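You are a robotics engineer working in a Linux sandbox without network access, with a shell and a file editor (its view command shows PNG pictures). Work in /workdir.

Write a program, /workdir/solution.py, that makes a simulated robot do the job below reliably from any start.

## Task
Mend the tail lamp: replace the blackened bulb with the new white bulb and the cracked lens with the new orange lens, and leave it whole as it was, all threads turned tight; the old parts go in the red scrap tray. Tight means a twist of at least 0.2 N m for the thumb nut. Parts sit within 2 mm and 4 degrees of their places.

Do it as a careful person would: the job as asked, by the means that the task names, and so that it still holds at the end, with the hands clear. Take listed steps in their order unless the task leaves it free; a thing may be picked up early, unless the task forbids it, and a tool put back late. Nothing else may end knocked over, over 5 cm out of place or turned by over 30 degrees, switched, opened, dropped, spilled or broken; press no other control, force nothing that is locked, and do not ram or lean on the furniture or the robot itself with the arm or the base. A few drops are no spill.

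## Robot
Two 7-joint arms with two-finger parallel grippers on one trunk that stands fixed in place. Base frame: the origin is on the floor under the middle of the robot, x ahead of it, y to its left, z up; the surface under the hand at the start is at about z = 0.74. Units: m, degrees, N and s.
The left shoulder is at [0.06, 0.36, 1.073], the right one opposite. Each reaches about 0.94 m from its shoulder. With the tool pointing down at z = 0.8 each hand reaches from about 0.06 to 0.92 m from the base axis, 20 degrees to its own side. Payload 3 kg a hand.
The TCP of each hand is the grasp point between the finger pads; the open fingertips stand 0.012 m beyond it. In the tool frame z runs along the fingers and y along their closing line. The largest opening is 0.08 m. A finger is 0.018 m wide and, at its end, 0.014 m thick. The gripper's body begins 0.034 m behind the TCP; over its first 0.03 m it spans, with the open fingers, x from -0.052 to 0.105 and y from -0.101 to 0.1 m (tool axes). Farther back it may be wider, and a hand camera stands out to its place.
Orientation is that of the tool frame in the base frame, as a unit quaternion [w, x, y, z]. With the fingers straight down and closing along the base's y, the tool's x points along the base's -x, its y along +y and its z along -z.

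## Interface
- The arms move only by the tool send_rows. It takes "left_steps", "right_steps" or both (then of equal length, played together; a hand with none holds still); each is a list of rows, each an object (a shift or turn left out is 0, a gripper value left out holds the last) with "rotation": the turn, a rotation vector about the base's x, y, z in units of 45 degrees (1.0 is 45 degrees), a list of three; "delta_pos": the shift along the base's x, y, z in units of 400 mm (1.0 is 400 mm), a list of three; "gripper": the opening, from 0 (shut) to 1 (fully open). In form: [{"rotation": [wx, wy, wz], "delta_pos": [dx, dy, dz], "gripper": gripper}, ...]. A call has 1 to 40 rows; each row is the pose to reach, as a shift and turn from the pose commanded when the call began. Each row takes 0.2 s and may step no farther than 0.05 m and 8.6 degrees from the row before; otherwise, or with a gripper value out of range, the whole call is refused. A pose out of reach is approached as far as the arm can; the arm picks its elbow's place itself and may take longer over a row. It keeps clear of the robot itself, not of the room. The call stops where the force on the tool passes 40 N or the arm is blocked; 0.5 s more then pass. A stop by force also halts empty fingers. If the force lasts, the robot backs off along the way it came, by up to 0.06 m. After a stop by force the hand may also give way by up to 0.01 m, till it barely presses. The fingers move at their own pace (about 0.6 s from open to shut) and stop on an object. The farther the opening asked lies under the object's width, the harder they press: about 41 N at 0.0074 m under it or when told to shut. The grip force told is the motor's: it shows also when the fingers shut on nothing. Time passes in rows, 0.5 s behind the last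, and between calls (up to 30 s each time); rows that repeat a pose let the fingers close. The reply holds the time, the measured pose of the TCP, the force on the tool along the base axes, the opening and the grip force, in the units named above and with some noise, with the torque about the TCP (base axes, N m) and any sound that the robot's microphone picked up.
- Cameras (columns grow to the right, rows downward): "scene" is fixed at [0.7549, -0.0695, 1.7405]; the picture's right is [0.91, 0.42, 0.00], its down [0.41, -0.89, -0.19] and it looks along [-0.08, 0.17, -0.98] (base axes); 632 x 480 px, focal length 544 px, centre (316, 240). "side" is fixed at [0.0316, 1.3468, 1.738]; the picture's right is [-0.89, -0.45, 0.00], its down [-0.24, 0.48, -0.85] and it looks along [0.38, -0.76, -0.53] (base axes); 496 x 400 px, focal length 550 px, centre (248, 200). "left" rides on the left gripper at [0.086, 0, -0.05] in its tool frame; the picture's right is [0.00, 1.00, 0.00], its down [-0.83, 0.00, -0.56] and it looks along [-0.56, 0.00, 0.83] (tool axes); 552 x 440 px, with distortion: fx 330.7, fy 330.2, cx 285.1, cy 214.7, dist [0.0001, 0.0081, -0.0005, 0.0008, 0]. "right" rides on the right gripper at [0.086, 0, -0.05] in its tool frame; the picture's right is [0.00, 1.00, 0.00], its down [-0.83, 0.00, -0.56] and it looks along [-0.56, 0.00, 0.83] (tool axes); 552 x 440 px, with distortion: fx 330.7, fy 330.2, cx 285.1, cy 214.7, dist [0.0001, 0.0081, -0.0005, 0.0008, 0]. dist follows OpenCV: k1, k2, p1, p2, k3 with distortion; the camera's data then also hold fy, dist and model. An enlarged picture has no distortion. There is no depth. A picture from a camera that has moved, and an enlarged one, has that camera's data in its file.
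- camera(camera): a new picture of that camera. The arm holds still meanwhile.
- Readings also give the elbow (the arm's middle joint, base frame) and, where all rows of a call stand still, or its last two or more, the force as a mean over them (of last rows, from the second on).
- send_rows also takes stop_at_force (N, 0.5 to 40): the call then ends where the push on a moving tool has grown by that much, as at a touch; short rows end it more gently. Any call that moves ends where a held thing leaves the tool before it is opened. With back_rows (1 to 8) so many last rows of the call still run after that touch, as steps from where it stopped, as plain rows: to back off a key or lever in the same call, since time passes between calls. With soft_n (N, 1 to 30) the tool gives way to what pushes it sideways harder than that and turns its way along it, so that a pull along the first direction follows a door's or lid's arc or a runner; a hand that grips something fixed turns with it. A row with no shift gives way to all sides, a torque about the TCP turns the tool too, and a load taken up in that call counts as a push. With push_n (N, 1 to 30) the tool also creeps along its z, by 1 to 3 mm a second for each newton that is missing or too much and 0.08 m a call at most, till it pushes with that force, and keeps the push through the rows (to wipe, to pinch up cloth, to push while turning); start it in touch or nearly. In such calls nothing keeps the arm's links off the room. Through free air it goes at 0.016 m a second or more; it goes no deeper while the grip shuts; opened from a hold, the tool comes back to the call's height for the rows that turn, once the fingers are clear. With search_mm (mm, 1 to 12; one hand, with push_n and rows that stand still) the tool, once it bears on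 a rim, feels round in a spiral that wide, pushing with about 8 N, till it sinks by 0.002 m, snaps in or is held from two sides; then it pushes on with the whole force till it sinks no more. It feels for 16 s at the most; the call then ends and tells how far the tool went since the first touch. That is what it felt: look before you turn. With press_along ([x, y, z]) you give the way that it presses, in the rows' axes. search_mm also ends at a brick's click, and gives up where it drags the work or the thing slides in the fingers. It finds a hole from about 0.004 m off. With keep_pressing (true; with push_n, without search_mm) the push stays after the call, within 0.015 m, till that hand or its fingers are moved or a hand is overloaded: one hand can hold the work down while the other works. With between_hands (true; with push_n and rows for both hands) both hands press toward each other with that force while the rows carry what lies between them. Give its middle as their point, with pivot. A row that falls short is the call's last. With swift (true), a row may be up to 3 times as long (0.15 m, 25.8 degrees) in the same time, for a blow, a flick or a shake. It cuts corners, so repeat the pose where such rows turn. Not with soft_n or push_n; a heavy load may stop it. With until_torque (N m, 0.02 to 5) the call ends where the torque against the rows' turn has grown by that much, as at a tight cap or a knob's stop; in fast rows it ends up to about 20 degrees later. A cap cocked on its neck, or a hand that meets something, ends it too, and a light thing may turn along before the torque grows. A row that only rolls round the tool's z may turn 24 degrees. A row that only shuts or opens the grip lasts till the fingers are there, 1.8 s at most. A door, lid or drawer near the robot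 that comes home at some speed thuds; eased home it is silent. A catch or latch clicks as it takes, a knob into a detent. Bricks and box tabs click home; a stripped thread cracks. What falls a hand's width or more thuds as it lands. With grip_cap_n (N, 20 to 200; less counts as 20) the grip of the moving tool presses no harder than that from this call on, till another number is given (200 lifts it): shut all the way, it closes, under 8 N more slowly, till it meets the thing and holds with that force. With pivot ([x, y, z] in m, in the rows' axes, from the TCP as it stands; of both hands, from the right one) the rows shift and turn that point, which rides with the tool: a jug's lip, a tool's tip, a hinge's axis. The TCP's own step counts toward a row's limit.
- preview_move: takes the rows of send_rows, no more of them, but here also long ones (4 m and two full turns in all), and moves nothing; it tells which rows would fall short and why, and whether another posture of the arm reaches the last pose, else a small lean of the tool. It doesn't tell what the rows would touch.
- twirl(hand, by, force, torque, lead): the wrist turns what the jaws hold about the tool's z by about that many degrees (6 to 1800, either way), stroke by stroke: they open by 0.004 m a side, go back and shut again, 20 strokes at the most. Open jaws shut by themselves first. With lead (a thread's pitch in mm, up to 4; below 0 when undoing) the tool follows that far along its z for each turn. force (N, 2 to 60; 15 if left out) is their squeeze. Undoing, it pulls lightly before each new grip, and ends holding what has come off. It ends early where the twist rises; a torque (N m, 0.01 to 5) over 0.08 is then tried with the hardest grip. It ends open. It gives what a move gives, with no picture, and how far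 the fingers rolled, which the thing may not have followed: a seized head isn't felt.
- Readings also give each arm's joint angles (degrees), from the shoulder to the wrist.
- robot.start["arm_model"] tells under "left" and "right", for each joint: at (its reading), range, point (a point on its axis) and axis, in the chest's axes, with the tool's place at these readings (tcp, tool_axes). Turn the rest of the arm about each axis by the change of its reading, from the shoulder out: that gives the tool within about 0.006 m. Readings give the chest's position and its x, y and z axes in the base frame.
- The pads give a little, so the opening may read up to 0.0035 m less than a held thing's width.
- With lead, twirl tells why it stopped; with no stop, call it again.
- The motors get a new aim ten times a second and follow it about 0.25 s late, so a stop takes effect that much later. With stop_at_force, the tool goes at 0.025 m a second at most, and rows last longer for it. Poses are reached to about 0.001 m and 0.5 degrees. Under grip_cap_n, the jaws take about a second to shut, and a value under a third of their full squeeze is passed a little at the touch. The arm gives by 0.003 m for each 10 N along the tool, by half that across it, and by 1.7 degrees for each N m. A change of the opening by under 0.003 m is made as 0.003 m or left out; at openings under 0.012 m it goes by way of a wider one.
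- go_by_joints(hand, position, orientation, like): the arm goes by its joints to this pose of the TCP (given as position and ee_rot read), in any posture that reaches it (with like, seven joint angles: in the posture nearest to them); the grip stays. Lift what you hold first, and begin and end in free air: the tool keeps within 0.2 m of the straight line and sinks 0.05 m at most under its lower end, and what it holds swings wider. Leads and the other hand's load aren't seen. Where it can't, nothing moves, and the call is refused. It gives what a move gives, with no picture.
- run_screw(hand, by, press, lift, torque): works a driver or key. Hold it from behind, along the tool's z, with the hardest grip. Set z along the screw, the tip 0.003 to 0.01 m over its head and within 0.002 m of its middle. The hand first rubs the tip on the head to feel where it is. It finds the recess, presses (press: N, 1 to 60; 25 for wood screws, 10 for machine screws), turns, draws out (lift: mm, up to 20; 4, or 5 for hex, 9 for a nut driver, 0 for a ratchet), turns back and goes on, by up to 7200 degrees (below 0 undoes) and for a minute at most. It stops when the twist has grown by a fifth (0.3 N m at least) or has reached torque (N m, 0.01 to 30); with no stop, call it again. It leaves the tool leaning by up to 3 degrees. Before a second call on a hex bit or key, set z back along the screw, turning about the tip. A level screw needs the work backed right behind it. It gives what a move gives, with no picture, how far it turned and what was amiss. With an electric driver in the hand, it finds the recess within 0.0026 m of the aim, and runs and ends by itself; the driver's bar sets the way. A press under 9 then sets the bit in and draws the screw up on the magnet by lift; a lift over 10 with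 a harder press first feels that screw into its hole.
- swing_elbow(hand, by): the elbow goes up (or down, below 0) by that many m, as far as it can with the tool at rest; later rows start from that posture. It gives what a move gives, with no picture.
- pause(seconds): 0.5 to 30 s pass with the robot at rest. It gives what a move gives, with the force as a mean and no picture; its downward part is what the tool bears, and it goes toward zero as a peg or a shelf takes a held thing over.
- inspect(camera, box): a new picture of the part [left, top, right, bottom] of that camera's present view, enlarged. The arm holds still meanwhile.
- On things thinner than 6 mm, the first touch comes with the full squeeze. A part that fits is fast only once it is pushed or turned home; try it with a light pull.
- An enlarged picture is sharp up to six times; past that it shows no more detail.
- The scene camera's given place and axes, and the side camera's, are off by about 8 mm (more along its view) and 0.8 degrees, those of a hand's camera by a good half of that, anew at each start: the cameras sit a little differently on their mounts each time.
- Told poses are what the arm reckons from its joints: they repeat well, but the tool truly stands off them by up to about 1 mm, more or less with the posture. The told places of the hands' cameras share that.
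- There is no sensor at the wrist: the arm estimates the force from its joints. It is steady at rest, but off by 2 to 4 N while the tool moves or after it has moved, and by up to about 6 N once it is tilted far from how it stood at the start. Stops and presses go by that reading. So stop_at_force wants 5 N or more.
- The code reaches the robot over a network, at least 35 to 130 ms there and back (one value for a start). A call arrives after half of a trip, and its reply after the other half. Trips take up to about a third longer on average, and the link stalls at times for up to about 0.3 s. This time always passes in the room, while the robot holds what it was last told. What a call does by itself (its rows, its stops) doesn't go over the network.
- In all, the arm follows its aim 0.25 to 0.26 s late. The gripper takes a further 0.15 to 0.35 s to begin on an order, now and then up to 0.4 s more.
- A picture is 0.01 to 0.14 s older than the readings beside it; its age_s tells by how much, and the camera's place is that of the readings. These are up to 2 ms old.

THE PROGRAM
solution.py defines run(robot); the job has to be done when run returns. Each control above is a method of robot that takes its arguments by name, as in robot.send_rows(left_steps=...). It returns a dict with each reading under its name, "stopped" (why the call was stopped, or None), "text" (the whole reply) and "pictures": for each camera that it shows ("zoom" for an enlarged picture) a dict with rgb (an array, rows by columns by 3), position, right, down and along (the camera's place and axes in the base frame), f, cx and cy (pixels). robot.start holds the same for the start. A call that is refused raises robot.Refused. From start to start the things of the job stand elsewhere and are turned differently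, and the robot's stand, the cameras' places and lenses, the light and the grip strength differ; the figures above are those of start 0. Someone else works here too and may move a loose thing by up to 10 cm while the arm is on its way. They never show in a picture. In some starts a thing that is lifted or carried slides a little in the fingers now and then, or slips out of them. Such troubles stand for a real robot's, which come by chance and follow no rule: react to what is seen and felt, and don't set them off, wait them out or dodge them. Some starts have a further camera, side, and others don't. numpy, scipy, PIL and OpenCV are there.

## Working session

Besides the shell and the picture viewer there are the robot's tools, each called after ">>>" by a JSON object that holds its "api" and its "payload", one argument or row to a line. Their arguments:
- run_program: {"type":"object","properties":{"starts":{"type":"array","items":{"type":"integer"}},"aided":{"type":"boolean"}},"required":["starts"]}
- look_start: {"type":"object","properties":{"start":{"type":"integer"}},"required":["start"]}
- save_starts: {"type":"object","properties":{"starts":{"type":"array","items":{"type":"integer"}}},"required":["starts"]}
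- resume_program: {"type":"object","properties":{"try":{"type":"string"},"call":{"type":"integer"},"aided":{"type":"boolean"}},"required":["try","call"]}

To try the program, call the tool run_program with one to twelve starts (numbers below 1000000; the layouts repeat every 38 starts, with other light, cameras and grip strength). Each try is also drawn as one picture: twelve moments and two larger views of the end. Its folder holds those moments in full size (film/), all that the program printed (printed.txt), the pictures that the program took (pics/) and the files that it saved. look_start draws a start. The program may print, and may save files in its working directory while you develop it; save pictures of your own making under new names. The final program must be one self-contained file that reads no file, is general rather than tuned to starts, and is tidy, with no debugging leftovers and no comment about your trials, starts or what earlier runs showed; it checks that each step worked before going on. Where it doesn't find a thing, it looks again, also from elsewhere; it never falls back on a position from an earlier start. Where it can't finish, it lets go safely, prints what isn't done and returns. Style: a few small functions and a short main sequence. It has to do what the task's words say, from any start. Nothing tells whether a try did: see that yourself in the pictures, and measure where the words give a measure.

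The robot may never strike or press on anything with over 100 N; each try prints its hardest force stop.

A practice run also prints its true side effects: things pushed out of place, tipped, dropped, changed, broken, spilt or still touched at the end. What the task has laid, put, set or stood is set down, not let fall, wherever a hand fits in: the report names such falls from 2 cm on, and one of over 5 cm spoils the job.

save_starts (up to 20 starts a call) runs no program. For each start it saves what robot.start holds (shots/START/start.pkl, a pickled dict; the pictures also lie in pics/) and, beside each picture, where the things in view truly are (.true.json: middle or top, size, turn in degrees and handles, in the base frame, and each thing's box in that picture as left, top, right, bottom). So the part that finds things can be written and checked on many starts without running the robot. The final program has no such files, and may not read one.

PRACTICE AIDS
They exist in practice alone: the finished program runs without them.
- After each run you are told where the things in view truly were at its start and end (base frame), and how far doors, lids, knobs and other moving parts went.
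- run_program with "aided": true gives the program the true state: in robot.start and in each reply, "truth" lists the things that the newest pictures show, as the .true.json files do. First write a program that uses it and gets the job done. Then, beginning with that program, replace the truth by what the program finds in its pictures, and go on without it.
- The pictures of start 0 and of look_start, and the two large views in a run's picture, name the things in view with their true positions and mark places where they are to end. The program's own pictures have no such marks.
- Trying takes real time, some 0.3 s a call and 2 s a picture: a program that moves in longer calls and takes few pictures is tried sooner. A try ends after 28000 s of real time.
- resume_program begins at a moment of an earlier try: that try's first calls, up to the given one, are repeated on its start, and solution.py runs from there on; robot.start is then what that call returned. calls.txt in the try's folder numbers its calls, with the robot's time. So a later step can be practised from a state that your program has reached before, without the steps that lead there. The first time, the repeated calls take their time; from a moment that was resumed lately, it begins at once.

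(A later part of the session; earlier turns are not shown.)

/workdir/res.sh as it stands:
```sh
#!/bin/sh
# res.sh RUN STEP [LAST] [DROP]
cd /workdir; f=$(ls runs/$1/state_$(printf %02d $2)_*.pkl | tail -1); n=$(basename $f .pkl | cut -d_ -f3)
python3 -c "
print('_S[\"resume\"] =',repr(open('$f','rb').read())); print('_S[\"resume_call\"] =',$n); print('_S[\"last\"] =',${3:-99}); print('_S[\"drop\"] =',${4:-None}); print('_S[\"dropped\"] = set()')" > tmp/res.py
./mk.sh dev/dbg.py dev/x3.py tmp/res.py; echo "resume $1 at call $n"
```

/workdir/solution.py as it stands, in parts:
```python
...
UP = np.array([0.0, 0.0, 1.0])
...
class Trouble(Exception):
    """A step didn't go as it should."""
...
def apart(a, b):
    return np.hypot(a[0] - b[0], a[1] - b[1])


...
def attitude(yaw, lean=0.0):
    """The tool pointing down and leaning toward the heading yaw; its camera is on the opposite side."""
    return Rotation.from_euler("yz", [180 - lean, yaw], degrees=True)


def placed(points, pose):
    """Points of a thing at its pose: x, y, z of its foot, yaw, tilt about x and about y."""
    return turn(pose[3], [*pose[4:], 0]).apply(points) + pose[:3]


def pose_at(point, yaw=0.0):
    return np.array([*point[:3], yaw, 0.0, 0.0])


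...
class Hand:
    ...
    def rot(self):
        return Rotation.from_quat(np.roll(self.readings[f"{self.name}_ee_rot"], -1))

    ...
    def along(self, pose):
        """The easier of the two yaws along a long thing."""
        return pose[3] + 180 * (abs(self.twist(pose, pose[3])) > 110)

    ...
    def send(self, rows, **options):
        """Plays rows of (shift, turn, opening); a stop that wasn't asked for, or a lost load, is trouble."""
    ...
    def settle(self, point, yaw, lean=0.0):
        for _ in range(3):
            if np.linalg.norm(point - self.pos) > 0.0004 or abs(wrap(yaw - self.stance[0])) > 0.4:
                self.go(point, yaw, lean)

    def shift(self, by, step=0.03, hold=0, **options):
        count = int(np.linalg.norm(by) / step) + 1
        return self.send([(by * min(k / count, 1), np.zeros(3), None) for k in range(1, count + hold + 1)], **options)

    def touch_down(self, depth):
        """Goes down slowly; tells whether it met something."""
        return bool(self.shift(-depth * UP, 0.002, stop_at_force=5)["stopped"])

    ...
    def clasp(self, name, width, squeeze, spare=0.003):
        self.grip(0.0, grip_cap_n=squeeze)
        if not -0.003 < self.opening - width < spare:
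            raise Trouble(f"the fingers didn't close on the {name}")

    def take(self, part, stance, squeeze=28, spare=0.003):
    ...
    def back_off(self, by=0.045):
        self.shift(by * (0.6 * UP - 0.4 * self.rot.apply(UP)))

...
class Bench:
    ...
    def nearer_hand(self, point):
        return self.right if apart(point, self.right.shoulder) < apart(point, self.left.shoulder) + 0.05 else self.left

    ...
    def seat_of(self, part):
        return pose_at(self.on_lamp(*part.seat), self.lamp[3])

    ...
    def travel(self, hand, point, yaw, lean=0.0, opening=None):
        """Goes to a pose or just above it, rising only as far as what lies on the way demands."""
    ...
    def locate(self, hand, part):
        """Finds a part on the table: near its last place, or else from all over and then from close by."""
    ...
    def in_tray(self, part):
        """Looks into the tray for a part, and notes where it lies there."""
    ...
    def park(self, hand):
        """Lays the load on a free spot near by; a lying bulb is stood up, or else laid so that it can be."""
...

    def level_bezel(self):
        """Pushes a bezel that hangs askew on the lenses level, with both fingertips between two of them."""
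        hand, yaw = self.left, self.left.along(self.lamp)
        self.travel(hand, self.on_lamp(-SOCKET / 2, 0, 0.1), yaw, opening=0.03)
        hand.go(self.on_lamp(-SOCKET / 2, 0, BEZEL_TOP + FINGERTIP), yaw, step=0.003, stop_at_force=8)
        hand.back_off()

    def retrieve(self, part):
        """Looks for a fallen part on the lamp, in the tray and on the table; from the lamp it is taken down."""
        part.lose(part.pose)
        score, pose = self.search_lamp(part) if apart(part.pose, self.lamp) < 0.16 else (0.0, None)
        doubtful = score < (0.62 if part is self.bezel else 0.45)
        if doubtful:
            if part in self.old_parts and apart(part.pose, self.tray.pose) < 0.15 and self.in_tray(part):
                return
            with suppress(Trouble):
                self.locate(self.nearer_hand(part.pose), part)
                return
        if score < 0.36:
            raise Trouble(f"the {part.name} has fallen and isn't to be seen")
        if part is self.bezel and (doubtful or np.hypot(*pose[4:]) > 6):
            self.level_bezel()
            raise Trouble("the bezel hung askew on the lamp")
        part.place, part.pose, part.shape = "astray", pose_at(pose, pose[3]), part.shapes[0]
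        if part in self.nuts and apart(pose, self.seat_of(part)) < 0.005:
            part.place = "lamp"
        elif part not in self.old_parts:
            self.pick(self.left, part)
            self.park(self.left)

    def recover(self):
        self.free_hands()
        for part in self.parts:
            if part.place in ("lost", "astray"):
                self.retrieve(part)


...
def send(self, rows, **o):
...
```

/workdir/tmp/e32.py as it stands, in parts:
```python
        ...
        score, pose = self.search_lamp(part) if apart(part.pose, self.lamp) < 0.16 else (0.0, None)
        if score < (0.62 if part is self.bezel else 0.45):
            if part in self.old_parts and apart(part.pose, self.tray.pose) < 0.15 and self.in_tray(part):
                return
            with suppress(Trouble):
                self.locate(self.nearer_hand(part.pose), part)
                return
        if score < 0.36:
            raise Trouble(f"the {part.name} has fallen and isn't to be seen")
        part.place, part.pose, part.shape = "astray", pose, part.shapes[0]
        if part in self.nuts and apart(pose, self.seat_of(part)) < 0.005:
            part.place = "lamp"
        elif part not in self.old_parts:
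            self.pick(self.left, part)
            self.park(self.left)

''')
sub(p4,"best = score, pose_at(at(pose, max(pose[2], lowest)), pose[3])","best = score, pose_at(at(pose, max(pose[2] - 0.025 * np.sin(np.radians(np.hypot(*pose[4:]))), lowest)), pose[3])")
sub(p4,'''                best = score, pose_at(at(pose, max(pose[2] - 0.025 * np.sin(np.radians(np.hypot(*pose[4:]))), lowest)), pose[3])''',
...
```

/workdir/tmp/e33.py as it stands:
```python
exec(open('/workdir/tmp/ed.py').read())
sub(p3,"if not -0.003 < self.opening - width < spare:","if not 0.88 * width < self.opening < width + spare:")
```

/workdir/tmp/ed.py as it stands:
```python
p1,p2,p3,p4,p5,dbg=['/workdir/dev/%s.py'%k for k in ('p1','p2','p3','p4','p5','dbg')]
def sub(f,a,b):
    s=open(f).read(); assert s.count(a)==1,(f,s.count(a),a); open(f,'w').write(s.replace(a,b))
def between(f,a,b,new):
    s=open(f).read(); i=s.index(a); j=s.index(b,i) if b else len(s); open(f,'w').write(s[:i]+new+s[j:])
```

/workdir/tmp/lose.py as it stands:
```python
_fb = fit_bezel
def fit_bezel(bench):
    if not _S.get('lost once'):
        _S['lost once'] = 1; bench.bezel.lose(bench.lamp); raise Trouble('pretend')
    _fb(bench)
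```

View /workdir/tmp/m.png

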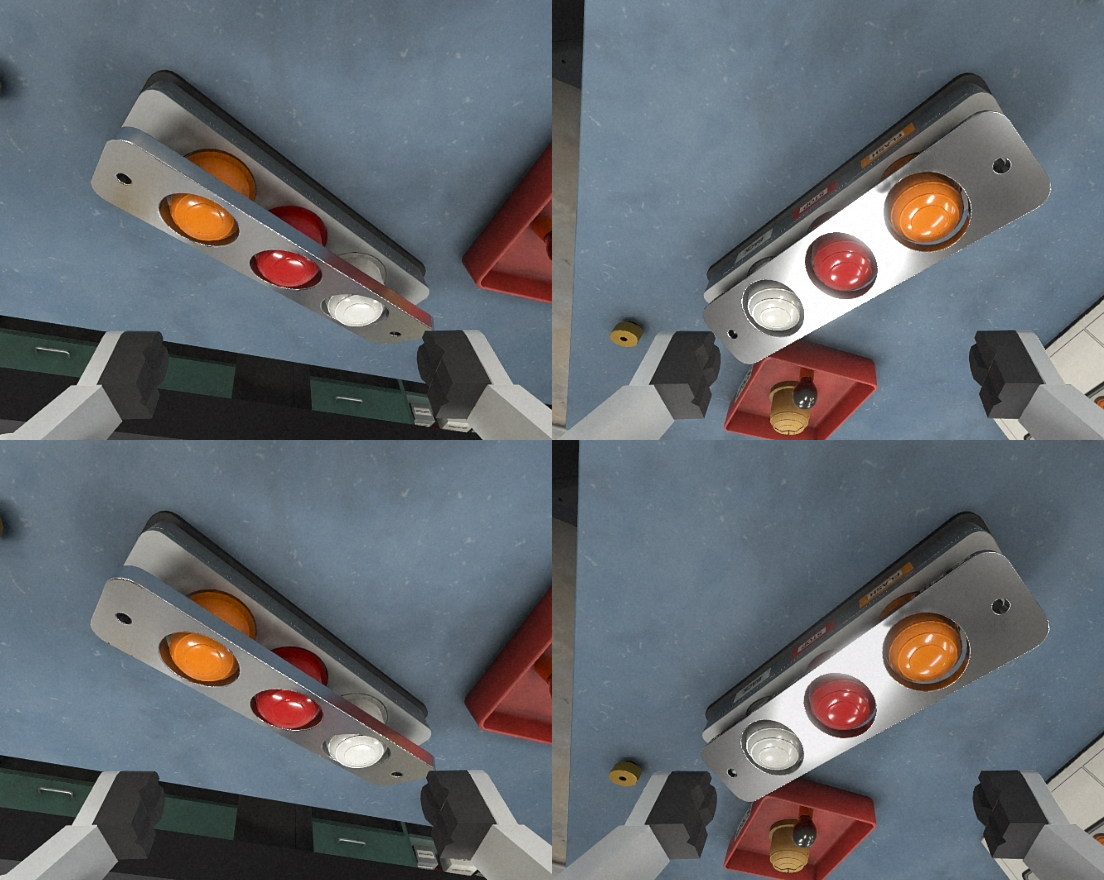

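```bash
cd /workdir && cat > tmp/e35.py <<'E'
exec(open('/workdir/tmp/ed.py').read())
between(p3,"    def shift(self","    def touch_down(",'''    def shift(self, by, step=0.03, hold=0, spin=np.zeros(3), **options):
        count = int(max(np.linalg.norm(by) / step, np.linalg.norm(spin) / 6)) + 1
        parts = np.minimum(np.arange(1, count + hold + 1) / count, 1)
        return self.send([(by * part, spin * part, None) for part in parts], **options)

''')
sub(p3,'''        self.shift(by * (0.6 * UP - 0.4 * self.rot.apply(UP)))''','''        unroll = (attitude(*self.stance) * self.rot.inv()).as_rotvec(degrees=True)
        self.shift(by * (0.6 * UP - 0.4 * self.rot.apply(UP)), spin=unroll)''')
between(p4,"    def level_bezel(self","    def retrieve(self",'''    def pick_askew(self, hand, part):
        """Takes a part that hangs askew on the lamp as it hangs, and turns it level as it rises."""
        point, yaw, tilt = placed(part.grip * UP, part.pose), hand.along(part.pose), np.r_[part.pose[4:], 0]
        self.travel(hand, point + 0.05 * UP, yaw, opening=0.075)
        hand.settle(point + 0.05 * UP, yaw)
        hand.shift(-0.005 * UP, spin=tilt)
        if hand.shift(point - hand.pos, 0.01, stop_at_force=8)["stopped"]:
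            raise Trouble(f"the hand met something on its way to the {part.name}")
        hand.clasp(part.name, part.width, 200)
        if hand.shift(0.012 * UP, 0.002, spin=-tilt, stop_at_force=10)["stopped"]:
            raise Trouble(f"the {part.name} doesn't come off")
        part.pose = pose_at(hand.pos - part.grip * UP, part.pose[3])
        hand.take(part, (yaw, 0.0), 200)
        hand.shift(0.025 * UP)

''')
between(p4,"        doubtful = score","    def recover(self",'''        if score < (0.62 if part is self.bezel else 0.45):
            if part in self.old_parts and apart(part.pose, self.tray.pose) < 0.15 and self.in_tray(part):
                return
            with suppress(Trouble):
                self.locate(self.nearer_hand(part.pose), part)
                return
        if score < 0.36:
            raise Trouble(f"the {part.name} has fallen and isn't to be seen")
        part.place, part.pose, part.shape = "astray", pose, part.shapes[0]
        if part in self.nuts and apart(pose, self.seat_of(part)) < 0.005:
            part.place = "lamp"
        elif part not in self.old_parts:
            askew = part is self.bezel and np.hypot(*pose[4:]) > 6
            (self.pick_askew if askew else self.pick)(self.left, part)
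            self.park(self.left)

''')
E
python3 tmp/e35.py; ./res.sh 028_start3 10 10; cat tmp/lose.py >> solution.py
```

```text
1519 solution.py
resume 028_start3 at call 449
```

>>> {"api": "resume_program", "payload": {
  "try": "028_start3",
  "call": 465,
  "aided": true
}}

```text
start 3: the program ran to its end; ended at 937 s after 49 calls; force stops 0; side effects: none; picture: runs/033_start3/film.png
truly, at the start (base frame, m): tail lamp body middle [0.631, 0.151, 0.766], turned -152.0 degrees; orange lens middle [0.744, 0.328, 0.76], turned 5.0 degrees; red lens middle [0.631, 0.151, 0.782], turned -152.0 degrees; white lens middle [0.576, 0.122, 0.782], turned -152.0 degrees; chrome bezel middle [0.631, 0.151, 0.773], turned -152.0 degrees; white bulb middle [0.534, 0.477, 0.751], turned -25.0 degrees; thumb nut middle [0.725, 0.2, 0.786], turned -152.0 degrees; thumb nut middle [0.537, 0.101, 0.786], turned -152.0 degrees; cracked lens middle [0.686, 0.179, 0.782], turned -152.0 degrees; red scrap tray inside top [0.62, -0.105, 0.744], turned -90.0 degrees; red scrap tray middle [0.62, -0.105, 0.755], turned -90.0 degrees; drilled block middle [0.64, 0.485, 0.749], turned -90.0 degrees; tail lamp leaflet middle [0.908, 0.175, 0.873], turned -84.0 degrees
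truly, at the end (base frame, m): tail lamp body middle [0.566, 0.124, 0.766], turned -114.0 degrees; orange lens middle [0.592, 0.18, 0.782], turned -108.0 degrees; red lens middle [0.566, 0.124, 0.782], turned -114.0 degrees; white lens middle [0.541, 0.068, 0.782], turned -113.0 degrees; chrome bezel middle [0.567, 0.123, 0.773], turned -114.0 degrees; thumb nut middle [0.616, 0.326, 0.747], turned -162.0 degrees; thumb nut middle [0.435, -0.08, 0.747], turned -135.0 degrees; blackened bulb middle [0.614, -0.062, 0.766], turned -90.0 degrees; cracked lens middle [0.62, -0.121, 0.764], turned 2.0 degrees; red scrap tray inside top [0.62, -0.105, 0.744], turned -90.0 degrees; drilled block middle [0.64, 0.485, 0.749], turned -90.0 degrees
Trying to put the bezel back: pretend
Not done: screw a thumb nut tight; screw a thumb nut tight; put the lamp back
```

```bash
cd /workdir && cat mk.sh && wc -l dev/p*.py && cat dev/p1.py
```

```text
#!/bin/sh
cd /workdir; cat dev/p1.py dev/p2.py dev/p3.py dev/p4.py dev/p5.py $* > solution.py && python3 -c "import ast;ast.parse(open('solution.py').read())" && wc -l solution.py
  172 dev/p1.py
  133 dev/p2.py
  345 dev/p3.py
  436 dev/p4.py
  294 dev/p5.py
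 1380 total
"""Mends the tail lamp: new bulb and new lens in, the old ones into the scrap tray."""
from contextlib import suppress
from dataclasses import dataclass, field

import cv2
import numpy as np
from scipy import ndimage
from scipy.spatial.transform import Rotation

UP = np.array([0.0, 0.0, 1.0])
TABLE = 0.74
TABLE_RGB = np.array([96.0, 114.0, 130.0])


class Trouble(Exception):
    """A step didn't go as it should."""


# ---------------------------------------------------------------- geometry

def unit(degrees):
    return np.array([np.cos(np.radians(degrees)), np.sin(np.radians(degrees)), 0.0])


def heading(vector):
    return np.degrees(np.arctan2(vector[1], vector[0]))


def wrap(degrees):
    return (degrees + 180) % 360 - 180


def at(point, z):
    return np.array([point[0], point[1], z])


def apart(a, b):
    return np.hypot(a[0] - b[0], a[1] - b[1])


def turn(yaw, tilt=(0, 0, 0)):
    """A turn about the vertical, then a tilt (a level rotation vector), both in degrees."""
    return Rotation.from_rotvec(tilt, degrees=True) * Rotation.from_euler("z", yaw, degrees=True)


def attitude(yaw, lean=0.0):
    """The tool pointing down and leaning toward the heading yaw; its camera is on the opposite side."""
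    return Rotation.from_euler("yz", [180 - lean, yaw], degrees=True)


def placed(points, pose):
    """Points of a thing at its pose: x, y, z of its foot, yaw, tilt about x and about y."""
    return turn(pose[3], [*pose[4:], 0]).apply(points) + pose[:3]


def pose_at(point, yaw=0.0):
    return np.array([*point[:3], yaw, 0.0, 0.0])


def in_place(pose, goal, distance=0.012, angle=6):
    return apart(pose, goal) < distance and abs(wrap(pose[3] - goal[3])) < angle


def ring(radius, z, x=0.0, count=32):
    angles = np.linspace(0, 2 * np.pi, count, endpoint=False)
    return np.c_[x + radius * np.cos(angles), radius * np.sin(angles), np.full(count, z)]


def disc(radius, z, x=0.0):
    return np.vstack([ring(radius, z, x, 12), ring(radius * 0.6, z, x, 8)])


def lathe(profile, x=0.0):
    return np.vstack([ring(radius, z, x) for radius, z in profile])


def slab(length, width, corner, *heights):
    arc = ring(corner, 0.0, count=24)[:7] + [length / 2 - corner, width / 2 - corner, 0]
    rim = np.vstack([arc * [x, y, 1] for x in (1, -1) for y in (1, -1)])
    return np.vstack([rim + z * UP for z in heights])


def grid(xs, ys, zs):
    return np.stack(np.meshgrid(xs, ys, zs, indexing="ij"), -1).reshape(-1, 3)


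def frame(length, width, z):
    xs, ys = np.linspace(-length / 2, length / 2, 9), np.linspace(-width / 2, width / 2, 5)
    return np.vstack([grid(xs, ys[[0, -1]], [z]), grid(xs[[0, -1]], ys[1:-1], [z])])


def subdivided(corners, step):
    """A way through these poses (x, y, z, yaw, lean) in steps that the arm accepts."""
    legs = [corners[:1]]
    for start, end in zip(corners, corners[1:]):
        count = max(np.linalg.norm((end - start)[:3]) / step, np.linalg.norm((end - start)[3:]) / 7.5)
        legs.append(np.linspace(start, end, int(np.ceil(count)) + 1)[1:])
    return np.vstack(legs)


# ---------------------------------------------------------------- seeing

def finger_solids(opening):
    """Both fingers as convex pieces in the tool frame."""
    sections = [(0.0125, -0.001, 0.0150), (-0.011, -0.001, 0.0165), (-0.012, 0.004, 0.0185), (-0.045, 0.012, 0.034)]
    cuts = [grid([-0.0105, 0.0105], [opening / 2 + inner, opening / 2 + outer], [z]) for z, inner, outer in sections]
    return [np.vstack(cuts[k:k + 2]) * [1, side, 1] for side in (1, -1) for k in (0, 2)]


def colour_masks(rgb):
    hue, saturation, value = cv2.split(cv2.cvtColor(rgb / 255, cv2.COLOR_RGB2HSV))
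    hue = wrap(hue)
    blueness = (rgb[..., 2] - rgb[..., 0]) / (rgb[..., 2] + rgb[..., 0] + 8)
    table = (blueness > 0.07) & (blueness < 0.27) & (abs(hue + 152) < 25) & (value > 0.16)
    warm = (hue > 17) & (hue < 65) & (saturation > 0.33)
    orange = warm & (hue < 34) & (saturation > 0.68)
    red = (abs(hue) < 15) & (saturation > 0.35)
    return {"table": table, "thing": ~table, "warm": warm, "cool": ~warm, "red": red, "not red": ~red,
            "orange": orange, "tan": warm & ~orange, "brass": warm & (hue > 37),
            "pale": (saturation < 0.17) & (value > 0.36) & ~table, "dark": (value < 0.3) & (saturation < 0.35) & ~table}


class View:
    """One picture of a hand's camera, undistorted and balanced on the table's colour."""

    def __init__(self, hand, picture, see_load=False):
        self.hand, self.tool, self.tcp = hand, hand.rot, hand.pos
        self.axes = np.array([picture["right"], picture["down"], picture["along"]], float)
        self.place = np.array(picture["position"], float)
        self.focal = np.array([picture["f"], picture.get("fy", picture["f"])])
        self.centre = np.array([picture["cx"], picture["cy"]])
        matrix = np.vstack([np.c_[np.diag(self.focal), self.centre], UP])
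        maps = cv2.initUndistortRectifyMap(matrix, np.array(picture.get("dist", [0.0] * 5)), None, matrix,
                                           picture["rgb"].shape[1::-1], cv2.CV_32FC1)
        rgb = cv2.remap(np.float32(picture["rgb"]), *maps, cv2.INTER_LINEAR, borderMode=cv2.BORDER_REPLICATE)
        if hand.gain is None:
            hand.gain = table_gain(rgb)
        rgb = cv2.GaussianBlur(np.float32(rgb * hand.gain), (0, 0), 0.8)
        self.shades = rgb @ np.float32([[0.2, 1, 0], [0.2, -1, 1], [0.2, 0, -1]])
        clear = np.ones(rgb.shape[:2], np.uint8)
        for solid in finger_solids(hand.opening) + ([] if see_load else hand.load_solids()):
            corners = self.pixels(self.tool.apply(solid) + self.tcp)
            cv2.fillConvexPoly(clear, cv2.convexHull(np.int32(corners)), 0)
        margin = 5 if hand.mount.any() else 35
        self.clear = np.pad(cv2.erode(clear, np.ones((margin, margin), np.uint8))[4:-4, 4:-4], 4) > 0
        self.colours = {name: mask & self.clear for name, mask in colour_masks(rgb).items()}

    def pixels(self, points, mount=None):
        mount = self.hand.mount if mount is None else mount
        axes = Rotation.from_rotvec(mount[3:], degrees=True).as_matrix()
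        local = ((points - self.place) @ self.axes.T - mount[:3]) @ axes
        return local[..., :2] / np.maximum(local[..., 2:], 0.005) * self.focal + self.centre

    def index(self, pixels):
        last = np.array(self.clear.shape[::-1]) - 1
        columns, rows = np.moveaxis(np.clip(np.rint(pixels), 0, last).astype(int), -1, 0)
        return rows, columns


def table_gain(rgb):
    middle = rgb[100:300, 100:450].reshape(-1, 3)
    blueness = (middle[:, 2] + 4) / (middle[:, 0] + 4)
    return TABLE_RGB / np.median(middle[blueness >= np.percentile(blueness, 50)], 0)


def share(views, colour, points):
    """How much of each set of points (last two axes) shows this colour; hidden points count little."""
    hits = seen = 0
    for view in views:
        index = view.index(view.pixels(points))
        hits, seen = hits + view.colours[colour][index].sum(-1), seen + view.clear[index].sum(-1)
    return hits / np.maximum(seen, 0.6 * points.shape[-2])
```

```bash
cd /workdir && cat dev/p2.py
```

```text
@dataclass(eq=False)
class Shape:
    """How a thing looks: colour marks to find it by, and convex solids with their layers to fit it by.

    Least and sure are the shares of the marks and of the outline that have to match."""
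    round_marks: list
    solids: list
    turning_marks: list = ()
    period: int = 0
    least: float = 0.45
    sure: float = 0.55
    rest: float = 0.0

    @property
    def points(self):
        return np.vstack([np.zeros(3), *(points for points, _ in self.solids)])


def sifted(views, marks, spots, scores, least, yaw=0.0):
    for colour, points in marks:
        scores = scores * share(views, colour, spots[:, None] + turn(yaw).apply(points))
        spots, scores = spots[scores > least], scores[scores > least]
    return spots, scores


def find(views, shape, near=None, radius=0.13, floor=TABLE, taken=None):
    """The pose at which the shape's marks best match the pictures, away from a place that is taken; or None."""
    low, high = ([0.3, -0.5], [1.05, 0.75]) if near is None else (near[:2] - radius, near[:2] + radius)
    spots = grid(*(np.arange(a, b, 0.003) for a, b in zip(low, high)), [floor + shape.rest])
    if taken is not None:
        spots = spots[apart(spots.T, taken) > 0.018]
    colour, points = shape.round_marks[0]
    spots = spots[share(views, colour, spots[:, None] + points[::7]) > 0]
    candidates = sifted(views, shape.round_marks, spots, 1.0, shape.least)
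    best, pose = shape.least, None
    for yaw in range(0, shape.period + 1, 4):
        spots, scores = sifted(views, shape.turning_marks, *candidates, 0.95 * best, yaw)
        if len(spots) and scores.max() > best:
            best, top = scores.max(), spots[scores.argmax()]
            pose = pose_at(spots[(scores > 0.95 * best) & (np.linalg.norm(spots - top, axis=1) < 0.03)].mean(0), yaw)
    return pose


def outline(view, solids, pose, mount):
    """Points on the visible outlines of the solids, and the outlines' normals in the picture."""
    hulls = []
    for points, layer in solids:
        pixels = view.pixels(placed(points, pose), mount)
        order = cv2.convexHull(np.float32(pixels), returnPoints=False)[:, 0]
        hulls.append((points[order], pixels[order], layer))
    found, normals = [], []
    for points, pixels, layer in hulls:
        sides = np.roll(pixels, -1, 0) - pixels
        lengths = np.linalg.norm(sides, axis=1) + 1e-9
        ends = np.r_[0, np.cumsum(lengths)]
        stations = np.interp(np.arange(0, ends[-1] - 0.01, max(4, ends[-1] / 400)), ends, np.arange(len(ends)))
        k, part = stations.astype(int), stations[:, None] % 1
        samples = points[k] + part * (np.roll(points, -1, 0) - points)[k]
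        spots = view.pixels(placed(samples, pose), mount)
        keep = view.clear[view.index(spots)]
        for other_points, other, other_layer in hulls:
            if other_points is not points and other_layer >= layer:
                keep &= ~covered(other, spots)
        found.append(samples[keep])
        normals.append((sides[:, ::-1] * [1, -1] / lengths[:, None])[k][keep])
    return np.vstack(found), np.vstack(normals)


def covered(hull, spots, margin=2.0):
    sides = np.roll(hull, -1, 0) - hull
    outward = sides[:, ::-1] * [1, -1] / (np.linalg.norm(sides, axis=1, keepdims=True) + 1e-9)
    return (spots @ outward.T - (hull * outward).sum(1) < margin).all(1)


def edges(view, spots, normals, reach):
    """The clearest colour edge within reach pixels along each normal, and how clear it is."""
    steps = np.arange(-reach - 1, reach + 1.1, 0.5)
    lines = np.float32(spots[:, None] + normals[:, None] * steps[:, None])
    shades = cv2.remap(view.shades, lines[..., 0], lines[..., 1], cv2.INTER_LINEAR, borderMode=cv2.BORDER_REPLICATE)
    slope = np.linalg.norm(shades[:, 2:] - shades[:, :-2], axis=2) * view.clear[view.index(lines[:, 1:-1])]
    before, middle, after, steps = slope[:, :-2], slope[:, 1:-1], slope[:, 2:], steps[2:-2]
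    peaks = middle * (middle >= before) * (middle > after) * (before * after > 0)
    pick = np.arange(len(spots)), (peaks * np.exp(-(steps / reach) ** 2)).argmax(1)
    offset = steps[pick[1]] + 0.25 * (after - before)[pick] / np.maximum((2 * middle - before - after)[pick], 1e-3)
    return spots + normals * np.clip(offset, -reach, reach)[:, None], np.clip((peaks[pick] - 1.5) / 5, 0, 1)


def fit(views, solids, pose, slack, mount_slack=(0,) * 6, reaches=(12, 8, 5, 3, 2, 2)):
    """Moves the pose, and the camera's mount if allowed, till the outlines lie on edges.

    Returns the pose, the mount and the share of the outline that found an edge."""
    start = np.r_[pose, views[0].hand.mount]
    slack = np.r_[slack, mount_slack]
    basis = np.diag(slack)[slack > 0]
    moved, matched = np.zeros(len(basis)), 0.0
    for reach in reaches:
        now, pairs = start + moved @ basis, []
        for view in views:
            points, normals = outline(view, solids, now[:6], now[6:])
            if len(points):
                pairs.append((view, points, normals,
                              *edges(view, view.pixels(placed(points, now[:6]), now[6:]), normals, reach)))
        if sum(len(pair[1]) for pair in pairs) < 12:
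            break
        clarity = np.concatenate([pair[4] for pair in pairs])

        def misses(change):
            state = start + change @ basis
            return np.concatenate([((view.pixels(placed(points, state[:6]), state[6:]) - found) * normals).sum(1)
                                   for view, points, normals, found, _ in pairs])

        miss = misses(moved)
        slopes = np.array([misses(moved + 0.01 * step) - miss for step in np.eye(len(basis))]).T / 0.01
        step = np.zeros(len(basis))
        for _ in range(6):
            weights = 0.2 * clarity / (1 + ((miss + slopes @ step) / (0.35 * reach)) ** 2)
            step = -np.linalg.solve(slopes.T * weights @ slopes + np.eye(len(basis)), slopes.T * weights @ miss + moved)
        moved = moved + step
        matched = np.mean((abs(miss + slopes @ step) < 1.2) & (clarity > 0.3))
    result = start + moved @ basis
    return result[:6], result[6:], matched


def best_fit(views, solids, pose, slack):
    """Fits from the pose, and from beside it if that doesn't match well; returns the best pose and its match."""
    best = pose, 0.0
    for offset in ([0, 0], [1, 0], [0, 1], [-1, 0], [0, -1]):
        if best[1] < 0.8:
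            fine, _, matched = fit(views, solids, pose + np.r_[offset, np.zeros(4)] * 0.004, slack)
            best = (fine, matched) if matched > best[1] + 0.03 else best
    return best
```

```bash
cd /workdir && cat dev/p3.py
```

```text
# ---------------------------------------------------------------- the things

STUD, SOCKET, FINGERTIP = 0.106, -0.062, 0.012
FACE, BEZEL_TOP, LENS_SEAT, LENS_TOP, TRAY_FLOOR = 0.028, 0.038, 0.022, 0.062, 0.004
LAMP_FOOT = frame(0.256, 0.072, 0.0)
LENS_DOME = [(0.0219, 0.024), (0.0206, 0.032), (0.017, 0.037), (0.010, 0.040)]
LENS_SOLIDS = [(lathe([(0.026, 0.0), (0.026, 0.005)]), 0), (lathe([(0.022, 0.005)] + LENS_DOME), 0)]
GLOBE = lathe([(0.0128 * np.cos(a), 0.001 + 0.0128 * np.sin(a)) for a in np.linspace(-1.4, 1.4, 15)])
BULB_SOLIDS = [(np.vstack([GLOBE, ring(0.0075, -0.0125)]), 0),
               (lathe([(0.002, -0.031), (0.0075, -0.029), (0.0075, -0.0125)]), 0)]
ON_ITS_SIDE = Rotation.from_euler("y", -80, degrees=True)


def lens_shapes(colour):
    return [Shape([(colour, disc(0.015, 0.022)), ("cool", ring(0.04, 0.02)), ("table", ring(0.04, 0.008))], LENS_SOLIDS)]


def bulb_shapes(colour, sure):
    """Standing, and lying with its base toward its yaw; the origin is the middle of the globe."""
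    globe = [(colour, disc(0.009, 0.0)), ("table", ring(0.02, 0.0))]
    base = [("warm", ON_ITS_SIDE.apply(grid([0.0], [-0.004, 0.0, 0.004], [-0.028, -0.024, -0.02])))]
    lying = [(ON_ITS_SIDE.apply(points), 0) for points, _ in BULB_SOLIDS]
    return [Shape(globe, BULB_SOLIDS, least=0.3, sure=sure, rest=0.031),
            Shape(globe, lying, base, 360, least=0.25, sure=sure, rest=0.013)]


NUT = Shape([("brass", disc(0.0095, 0.011)), ("table", ring(0.021, 0.008))],
            [(lathe([(0.0126, 0.0055), (0.0126, 0.0145), (0.012, 0.0153)]), 0)], least=0.55)
BEZEL = Shape([("thing", ring(0.026, 0.01)), ("table", disc(0.012, 0.01))],
              [(slab(0.24, 0.057, 0.012, 0.0102), 0)] + [(ring(0.023, 0.0102, x), 1) for x in (SOCKET, 0, -SOCKET)],
              [("thing", grid([-0.114, -0.094, -0.031, 0.031, 0.094, 0.114], [-0.018, 0.018], [0.01])),
               ("table", np.vstack([disc(0.012, 0.01, SOCKET), disc(0.012, 0.01, -SOCKET)]))],
              180, least=0.25, sure=0.75)
TRAY = Shape([("red", ring(0.048, 0.015))],
             [(np.vstack([slab(0.16, 0.12, 0.008, 0.03), slab(0.156, 0.116, 0.008, 0.002)]), 0)],
             [("red", frame(0.145, 0.105, 0.026)), ("not red", frame(0.185, 0.145, 0.02))], 180, least=0.3)
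LAMP = Shape([("red", disc(0.014, 0.052)), ("not red", ring(0.04, 0.04))], [],
             [("pale", disc(0.014, 0.052, -SOCKET)), ("thing", frame(0.23, 0.05, FACE)),
              ("table", frame(0.3, 0.12, 0.015))], 360, least=0.25)


@dataclass(eq=False)
class Part:
    """A loose thing: its shapes, how wide and how high it is gripped, its seat in the lamp, and where it is.

    Its place is "lamp" (in its seat), "astray" (loose on the lamp), "table", "tray", "hand" or "lost"."""
    name: str
    shapes: list
    width: float = 0.0
    grip: float = 0.0
    seat: tuple = (0.0, 0.0, 0.0)
    place: str = "table"
    pose: np.ndarray = None
    twin: "Part" = None
    shape: Shape = field(init=False)

    def __post_init__(self):
        self.shape = self.shapes[0]

    @property
    def lying(self):
        return self.shape is not self.shapes[0]

    def outline(self):
        return placed(self.shape.points, self.pose)

    def lose(self, near):
        self.place, self.pose = "lost", pose_at(at(near, TABLE), self.pose[3])


def measure(views, part, near=None, radius=0.13):
    """Looks for the part on the table, and notes its pose if it is there."""
    best, pose, shape = 0.0, None, None
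    taken = part.twin.pose if part.twin and part.twin.place == "table" else None
    for candidate in part.shapes:
        rough = find(views, candidate, near, radius, taken=taken)
        if rough is not None:
            fine, matched = best_fit(views, candidate.solids, rough, [0.004, 0.004, 0, 6 * bool(candidate.period), 0, 0])
            if matched > max(best, candidate.sure):
                best, pose, shape = matched, fine, candidate
    if pose is None:
        return False
    if shape.period == 180 and part.pose is not None and abs(wrap(pose[3] - part.pose[3])) > 90:
        pose[3] -= 180
    part.pose, part.shape, part.place = pose, shape, "table"
    return True


# ---------------------------------------------------------------- moving

class Hand:
    """One arm: its readings, its camera, what it holds, and its moves."""

    def __init__(self, robot, name, readings):
        self.robot, self.name, self.readings = robot, name, readings
        self.side = 1 if name == "left" else -1
        self.shoulder = np.array([0.06, 0.36 * self.side, 1.073])
        self.rest = np.array([0.4, 0.42 * self.side, 1.04])
        self.other, self.gain, self.mount, self.heard = None, None, np.zeros(6), ""
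        self.load, self.hang, self.load_turn, self.load_stance = None, None, None, None

    @property
    def pos(self):
        return np.array(self.readings[f"{self.name}_position"])

    @property
    def rot(self):
        return Rotation.from_quat(np.roll(self.readings[f"{self.name}_ee_rot"], -1))

    @property
    def opening(self):
        return self.readings[f"{self.name}_gripper_width"]

    @property
    def push(self):
        return self.readings[f"{self.name}_force"][2]

    @property
    def askew(self):
        return abs(self.readings[f"{self.name}_joint angles"][2])

    @property
    def stance(self):
        yaw, pitch, _ = (self.rot * attitude(0).inv()).as_euler("ZYX", degrees=True)
        return self.unwound(self.pos, yaw), -pitch

    def bearing(self, points):
        return heading((points[..., :2] - self.shoulder[:2]).T)

    def twist(self, points, yaw):
        """How far this yaw lies from the middle of the wrist's range."""
        return wrap(yaw - self.bearing(points) + 45 * self.side)

    def unwound(self, point, yaw):
        return self.bearing(point) - 45 * self.side + self.twist(point, yaw)

    def along(self, pose):
        """The easier of the two yaws along a long thing."""
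        return pose[3] + 180 * (abs(self.twist(pose, pose[3])) > 110)

    def strain(self, points, yaw, lean=0.0):
        """Zero well within the arm's reach and the wrist's turn, one at their ends, and fast growing beyond."""
        along = attitude(yaw, lean).apply(UP)
        flange = points - 0.207 * along - self.shoulder
        deep = flange @ along
        stretch = np.hypot(deep, np.sqrt((flange ** 2).sum(-1) - deep ** 2) - 0.088)
        return np.maximum(0, np.maximum((stretch - 0.66) / 0.052, (abs(self.twist(points, yaw)) - 125) / 28)) ** 4

    def within_reach(self, point, radius=0.75):
        centre = at(self.shoulder, point[2])
        return centre + (point - centre) * min(1.0, radius / apart(point, centre))

    def load_solids(self, grown=1.12):
        if self.load is None:
            return []
        return [self.load_turn.apply(points) * grown + self.hang for points, _ in self.load.shape.solids]

    def over_spot(self, rot):
        """Where the TCP stands, from the spot on which the load touches down."""
        if self.load is None:
            return np.zeros(3)
        return -at(rot.apply(self.hang), rot.apply(np.vstack([self.hang, *self.load_solids(1.0)]))[:, 2].min())

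    def picture(self):
        return self.robot.camera(camera=self.name)["pictures"][self.name]

    def send(self, rows, **options):
        """Plays rows of (shift, turn, opening); a stop that wasn't asked for, or a lost load, is trouble."""
        steps = [{"delta_pos": (np.array(shift) / 0.4).tolist(), "rotation": (np.array(spin) / 45).tolist(),
                  **({} if opening is None else {"gripper": float(np.clip(opening / 0.08, 0, 1))})}
                 for shift, spin, opening in rows]
        try:
            reply = self.robot.send_rows(**{f"{self.name}_steps": steps}, **options)
        except self.robot.Refused as refusal:
            raise Trouble(f"a move was refused: {refusal}")
        self.readings.update(reply)
        self.heard += str(reply.get("heard") or "")
        if self.load and ("left the tool" in (reply["stopped"] or "") or self.opening < self.load.width - 0.008):
            lost, self.load = self.load, None
            lost.lose(self.pos)
            raise Trouble(f"the {lost.name} slipped out of the fingers")
        if reply["stopped"] and not {"stop_at_force", "until_torque", "push_n"} & set(options):
            raise Trouble(f"the {self.name} hand was stopped: {reply['stopped']}")
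        return reply

    def way(self, point, yaw, lean, step):
        return subdivided(np.array([[*self.pos, *self.stance], [*point, self.unwound(point, yaw), lean]]), step)

    def follow(self, way, opening=None, **options):
        """Goes along a way; tells whether it was stopped by a touch."""
        point, rot = self.pos, self.rot
        for first in range(1, len(way), 22):
            poses = [(row[:3], attitude(*row[3:])) for row in way[first:first + 22]]
            rows = [(p - point, (r * rot.inv()).as_rotvec(degrees=True), opening) for p, r in poses]
            if self.send(rows, **options)["stopped"]:
                return True
            point, rot = poses[-1]
        return False

    def go(self, point, yaw, lean=0.0, step=0.04, **options):
        return self.follow(self.way(point, yaw, lean, step), **options)

    def settle(self, point, yaw, lean=0.0):
        for _ in range(3):
            if np.linalg.norm(point - self.pos) > 0.0004 or abs(wrap(yaw - self.stance[0])) > 0.4:
                self.go(point, yaw, lean)

    def shift(self, by, step=0.03, hold=0, spin=np.zeros(3), **options):
        count = int(max(np.linalg.norm(by) / step, np.linalg.norm(spin) / 6)) + 1
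        parts = np.minimum(np.arange(1, count + hold + 1) / count, 1)
        return self.send([(by * part, spin * part, None) for part in parts], **options)

    def touch_down(self, depth):
        """Goes down slowly; tells whether it met something."""
        return bool(self.shift(-depth * UP, 0.002, stop_at_force=5)["stopped"])

    def wriggle(self, yaw):
        """Bears lightly on what it touches and feels round in a spiral, outward and in again."""
        spiral = [0.004 * np.sin(np.pi * k / 88) * unit(45 * k) - 0.003 * UP for k in range(89)]
        self.follow(np.array([[*(self.pos + offset), yaw, 0.0] for offset in spiral]))

    def press(self, force, step):
        """Bears down step by step till it pushes so much harder, or something snaps; returns the push gained."""
        before = self.push
        for _ in range(14):
            if self.push < before + force and "snap" not in self.heard:
                self.shift(-step * UP, hold=1)
        return self.push - before

    def grip(self, opening, **options):
        return self.send([(np.zeros(3), np.zeros(3), opening)], **options)

    def clasp(self, name, width, squeeze, spare=0.003):
        self.grip(0.0, grip_cap_n=squeeze)
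        if not -0.003 < self.opening - width < spare:
            raise Trouble(f"the fingers didn't close on the {name}")

    def take(self, part, stance, squeeze=28, spare=0.003):
        try:
            self.clasp(part.name, part.width, squeeze, spare)
        except Trouble:
            part.lose(part.pose)
            raise
        self.load, self.load_stance, part.place = part, stance, "hand"
        self.hang = self.rot.inv().apply(part.pose[:3] - self.pos) * [1, 0, 1]
        self.load_turn = self.rot.inv() * turn(part.pose[3])

    def lifts_freely(self, *heights):
        """Goes up by stages; tells whether nothing held it back or hung on."""
        level, before = self.pos[2], self.push
        for height in heights:
            self.shift(height * UP, 0.004, hold=2)
            if self.pos[2] < level + 0.003 or self.push < before - 4:
                return False
        return True

    def check_hold(self, picture):
        """Measures how the load hangs in the fingers; returns how far it is turned from the tool's yaw."""
        part, thought = self.load, pose_at(self.pos + self.rot.apply(self.hang), self.stance[0])
        pose, _, matched = fit([View(self, picture, see_load=True)], part.shape.solids, thought,
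                               [0.002, 0.002, 0.004, bool(part.shape.period), 2, 2], reaches=(24, 16, 12, 8, 5, 3, 2, 2))
        if matched < 0.45:
            return 0.0
        self.hang = self.rot.inv().apply(placed(-part.shape.rest * UP, pose) + part.shape.rest * UP - self.pos)
        if thought[2] - pose[2] > 0.003 or np.hypot(*pose[4:]) > 4:
            raise Trouble(f"the {part.name} has slid in the fingers")
        return pose[3] - thought[3]

    def let_go(self, by=0.016):
        self.load = None
        self.grip(min(0.08, self.opening + by))

    def back_off(self, by=0.045):
        unroll = (attitude(*self.stance) * self.rot.inv()).as_rotvec(degrees=True)
        self.shift(by * (0.6 * UP - 0.4 * self.rot.apply(UP)), spin=unroll)

    def retire(self):
        """Goes to its place of rest, and there brings an elbow that has strayed upright again."""
        if apart(self.pos, self.rest) > 0.05:
            homeward = self.pos + 0.06 * (self.rest - self.pos) / apart(self.rest, self.pos)
            self.go(at(homeward, max(self.pos[2], 0.95)), *self.stance)
            self.go(self.rest, 0.0, opening=0.08)
        if self.askew > 15:
            with suppress(self.robot.Refused):
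                self.readings.update(self.robot.go_by_joints(hand=self.name, position=self.rest.tolist(),
                                                             orientation=[0, 0, 1, 0], like=[0, -35, 0, 156, 0, 58, 0]))


def hand_points(opening):
    """Points on the fingers, the gripper's body, its camera and the wrist, in the tool frame."""
    across = np.linspace(-0.101, 0.101, 15)
    return np.vstack([grid([-0.009, 0.009], np.outer([1, -1], [opening / 2, opening / 2 + 0.014]).ravel(), [0.012]),
                      grid([-0.034, -0.017, 0, 0.017, 0.034], across, [-0.034]), grid([-0.052, 0.052], across, [-0.064]),
                      grid([0.068, 0.086, 0.105], [-0.02, 0, 0.02], [-0.034]), ring(0.06, -0.12), ring(0.075, -0.2)])


# ---------------------------------------------------------------- the table

class Room:
    """Which cells of the table have been seen bare."""
    CELL, CORNER, SIZE = 0.005, np.array([0.15, -0.65]), (210, 300)

    def __init__(self):
        xs, ys = (corner + self.CELL * np.arange(size) for corner, size in zip(self.CORNER, self.SIZE))
        self.cells = grid(xs, ys, [TABLE]).reshape(*self.SIZE, 3)
        self.bare = np.zeros(self.SIZE, bool)

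    def index(self, points):
        cells = np.rint((points[..., :2] - self.CORNER) / self.CELL).astype(int)
        return tuple(np.moveaxis(np.clip(cells, 0, np.array(self.SIZE) - 1), -1, 0))

    def note(self, views, afresh=False):
        bare = self.bare & (not afresh)
        for view in views:
            seen = view.colours["table"][view.index(view.pixels(self.cells))]
            bare |= ndimage.binary_closing(ndimage.binary_opening(seen))
        patches, count = ndimage.label(bare)
        if count:
            self.bare = patches == np.bincount(patches[bare]).argmax()

    def past_edge(self, depth):
        """The cells that lie at least so far behind the table's near edge."""
        return self.cells[..., 0] > depth + (np.percentile(self.cells[self.bare][:, 0], 1) if self.bare.any() else np.inf)

    def leaflet(self, known):
        """Heights of the leaflet: a wide covered area behind the table's near edge, which slopes back."""
        covered_area = ~self.bare & ~known & self.past_edge(0.2)
        wide = ndimage.distance_transform_edt(covered_area) * self.CELL > 0.085
        area = covered_area & (ndimage.distance_transform_edt(~wide) * self.CELL < 0.125)
        return np.minimum(2.1 * self.CELL * np.cumsum(area, 0), 0.27) * area

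    def under(self, points, margin=0.0):
        """The cells under the convex outline of these points."""
        mask = np.zeros(self.SIZE, np.uint8)
        cv2.fillConvexPoly(mask, cv2.convexHull(np.int32(np.c_[self.index(points)[::-1]])), 1)
        return ndimage.distance_transform_edt(mask == 0) * self.CELL <= margin

    def depths(self, heights, points):
        """How deep each point lies in what stands on the table; below zero over it."""
        return heights[self.index(points)] + TABLE - points[..., 2]

    def overlap(self, heights, points):
        return np.maximum(self.depths(heights, points) - 0.001, 0).sum(-1)
```

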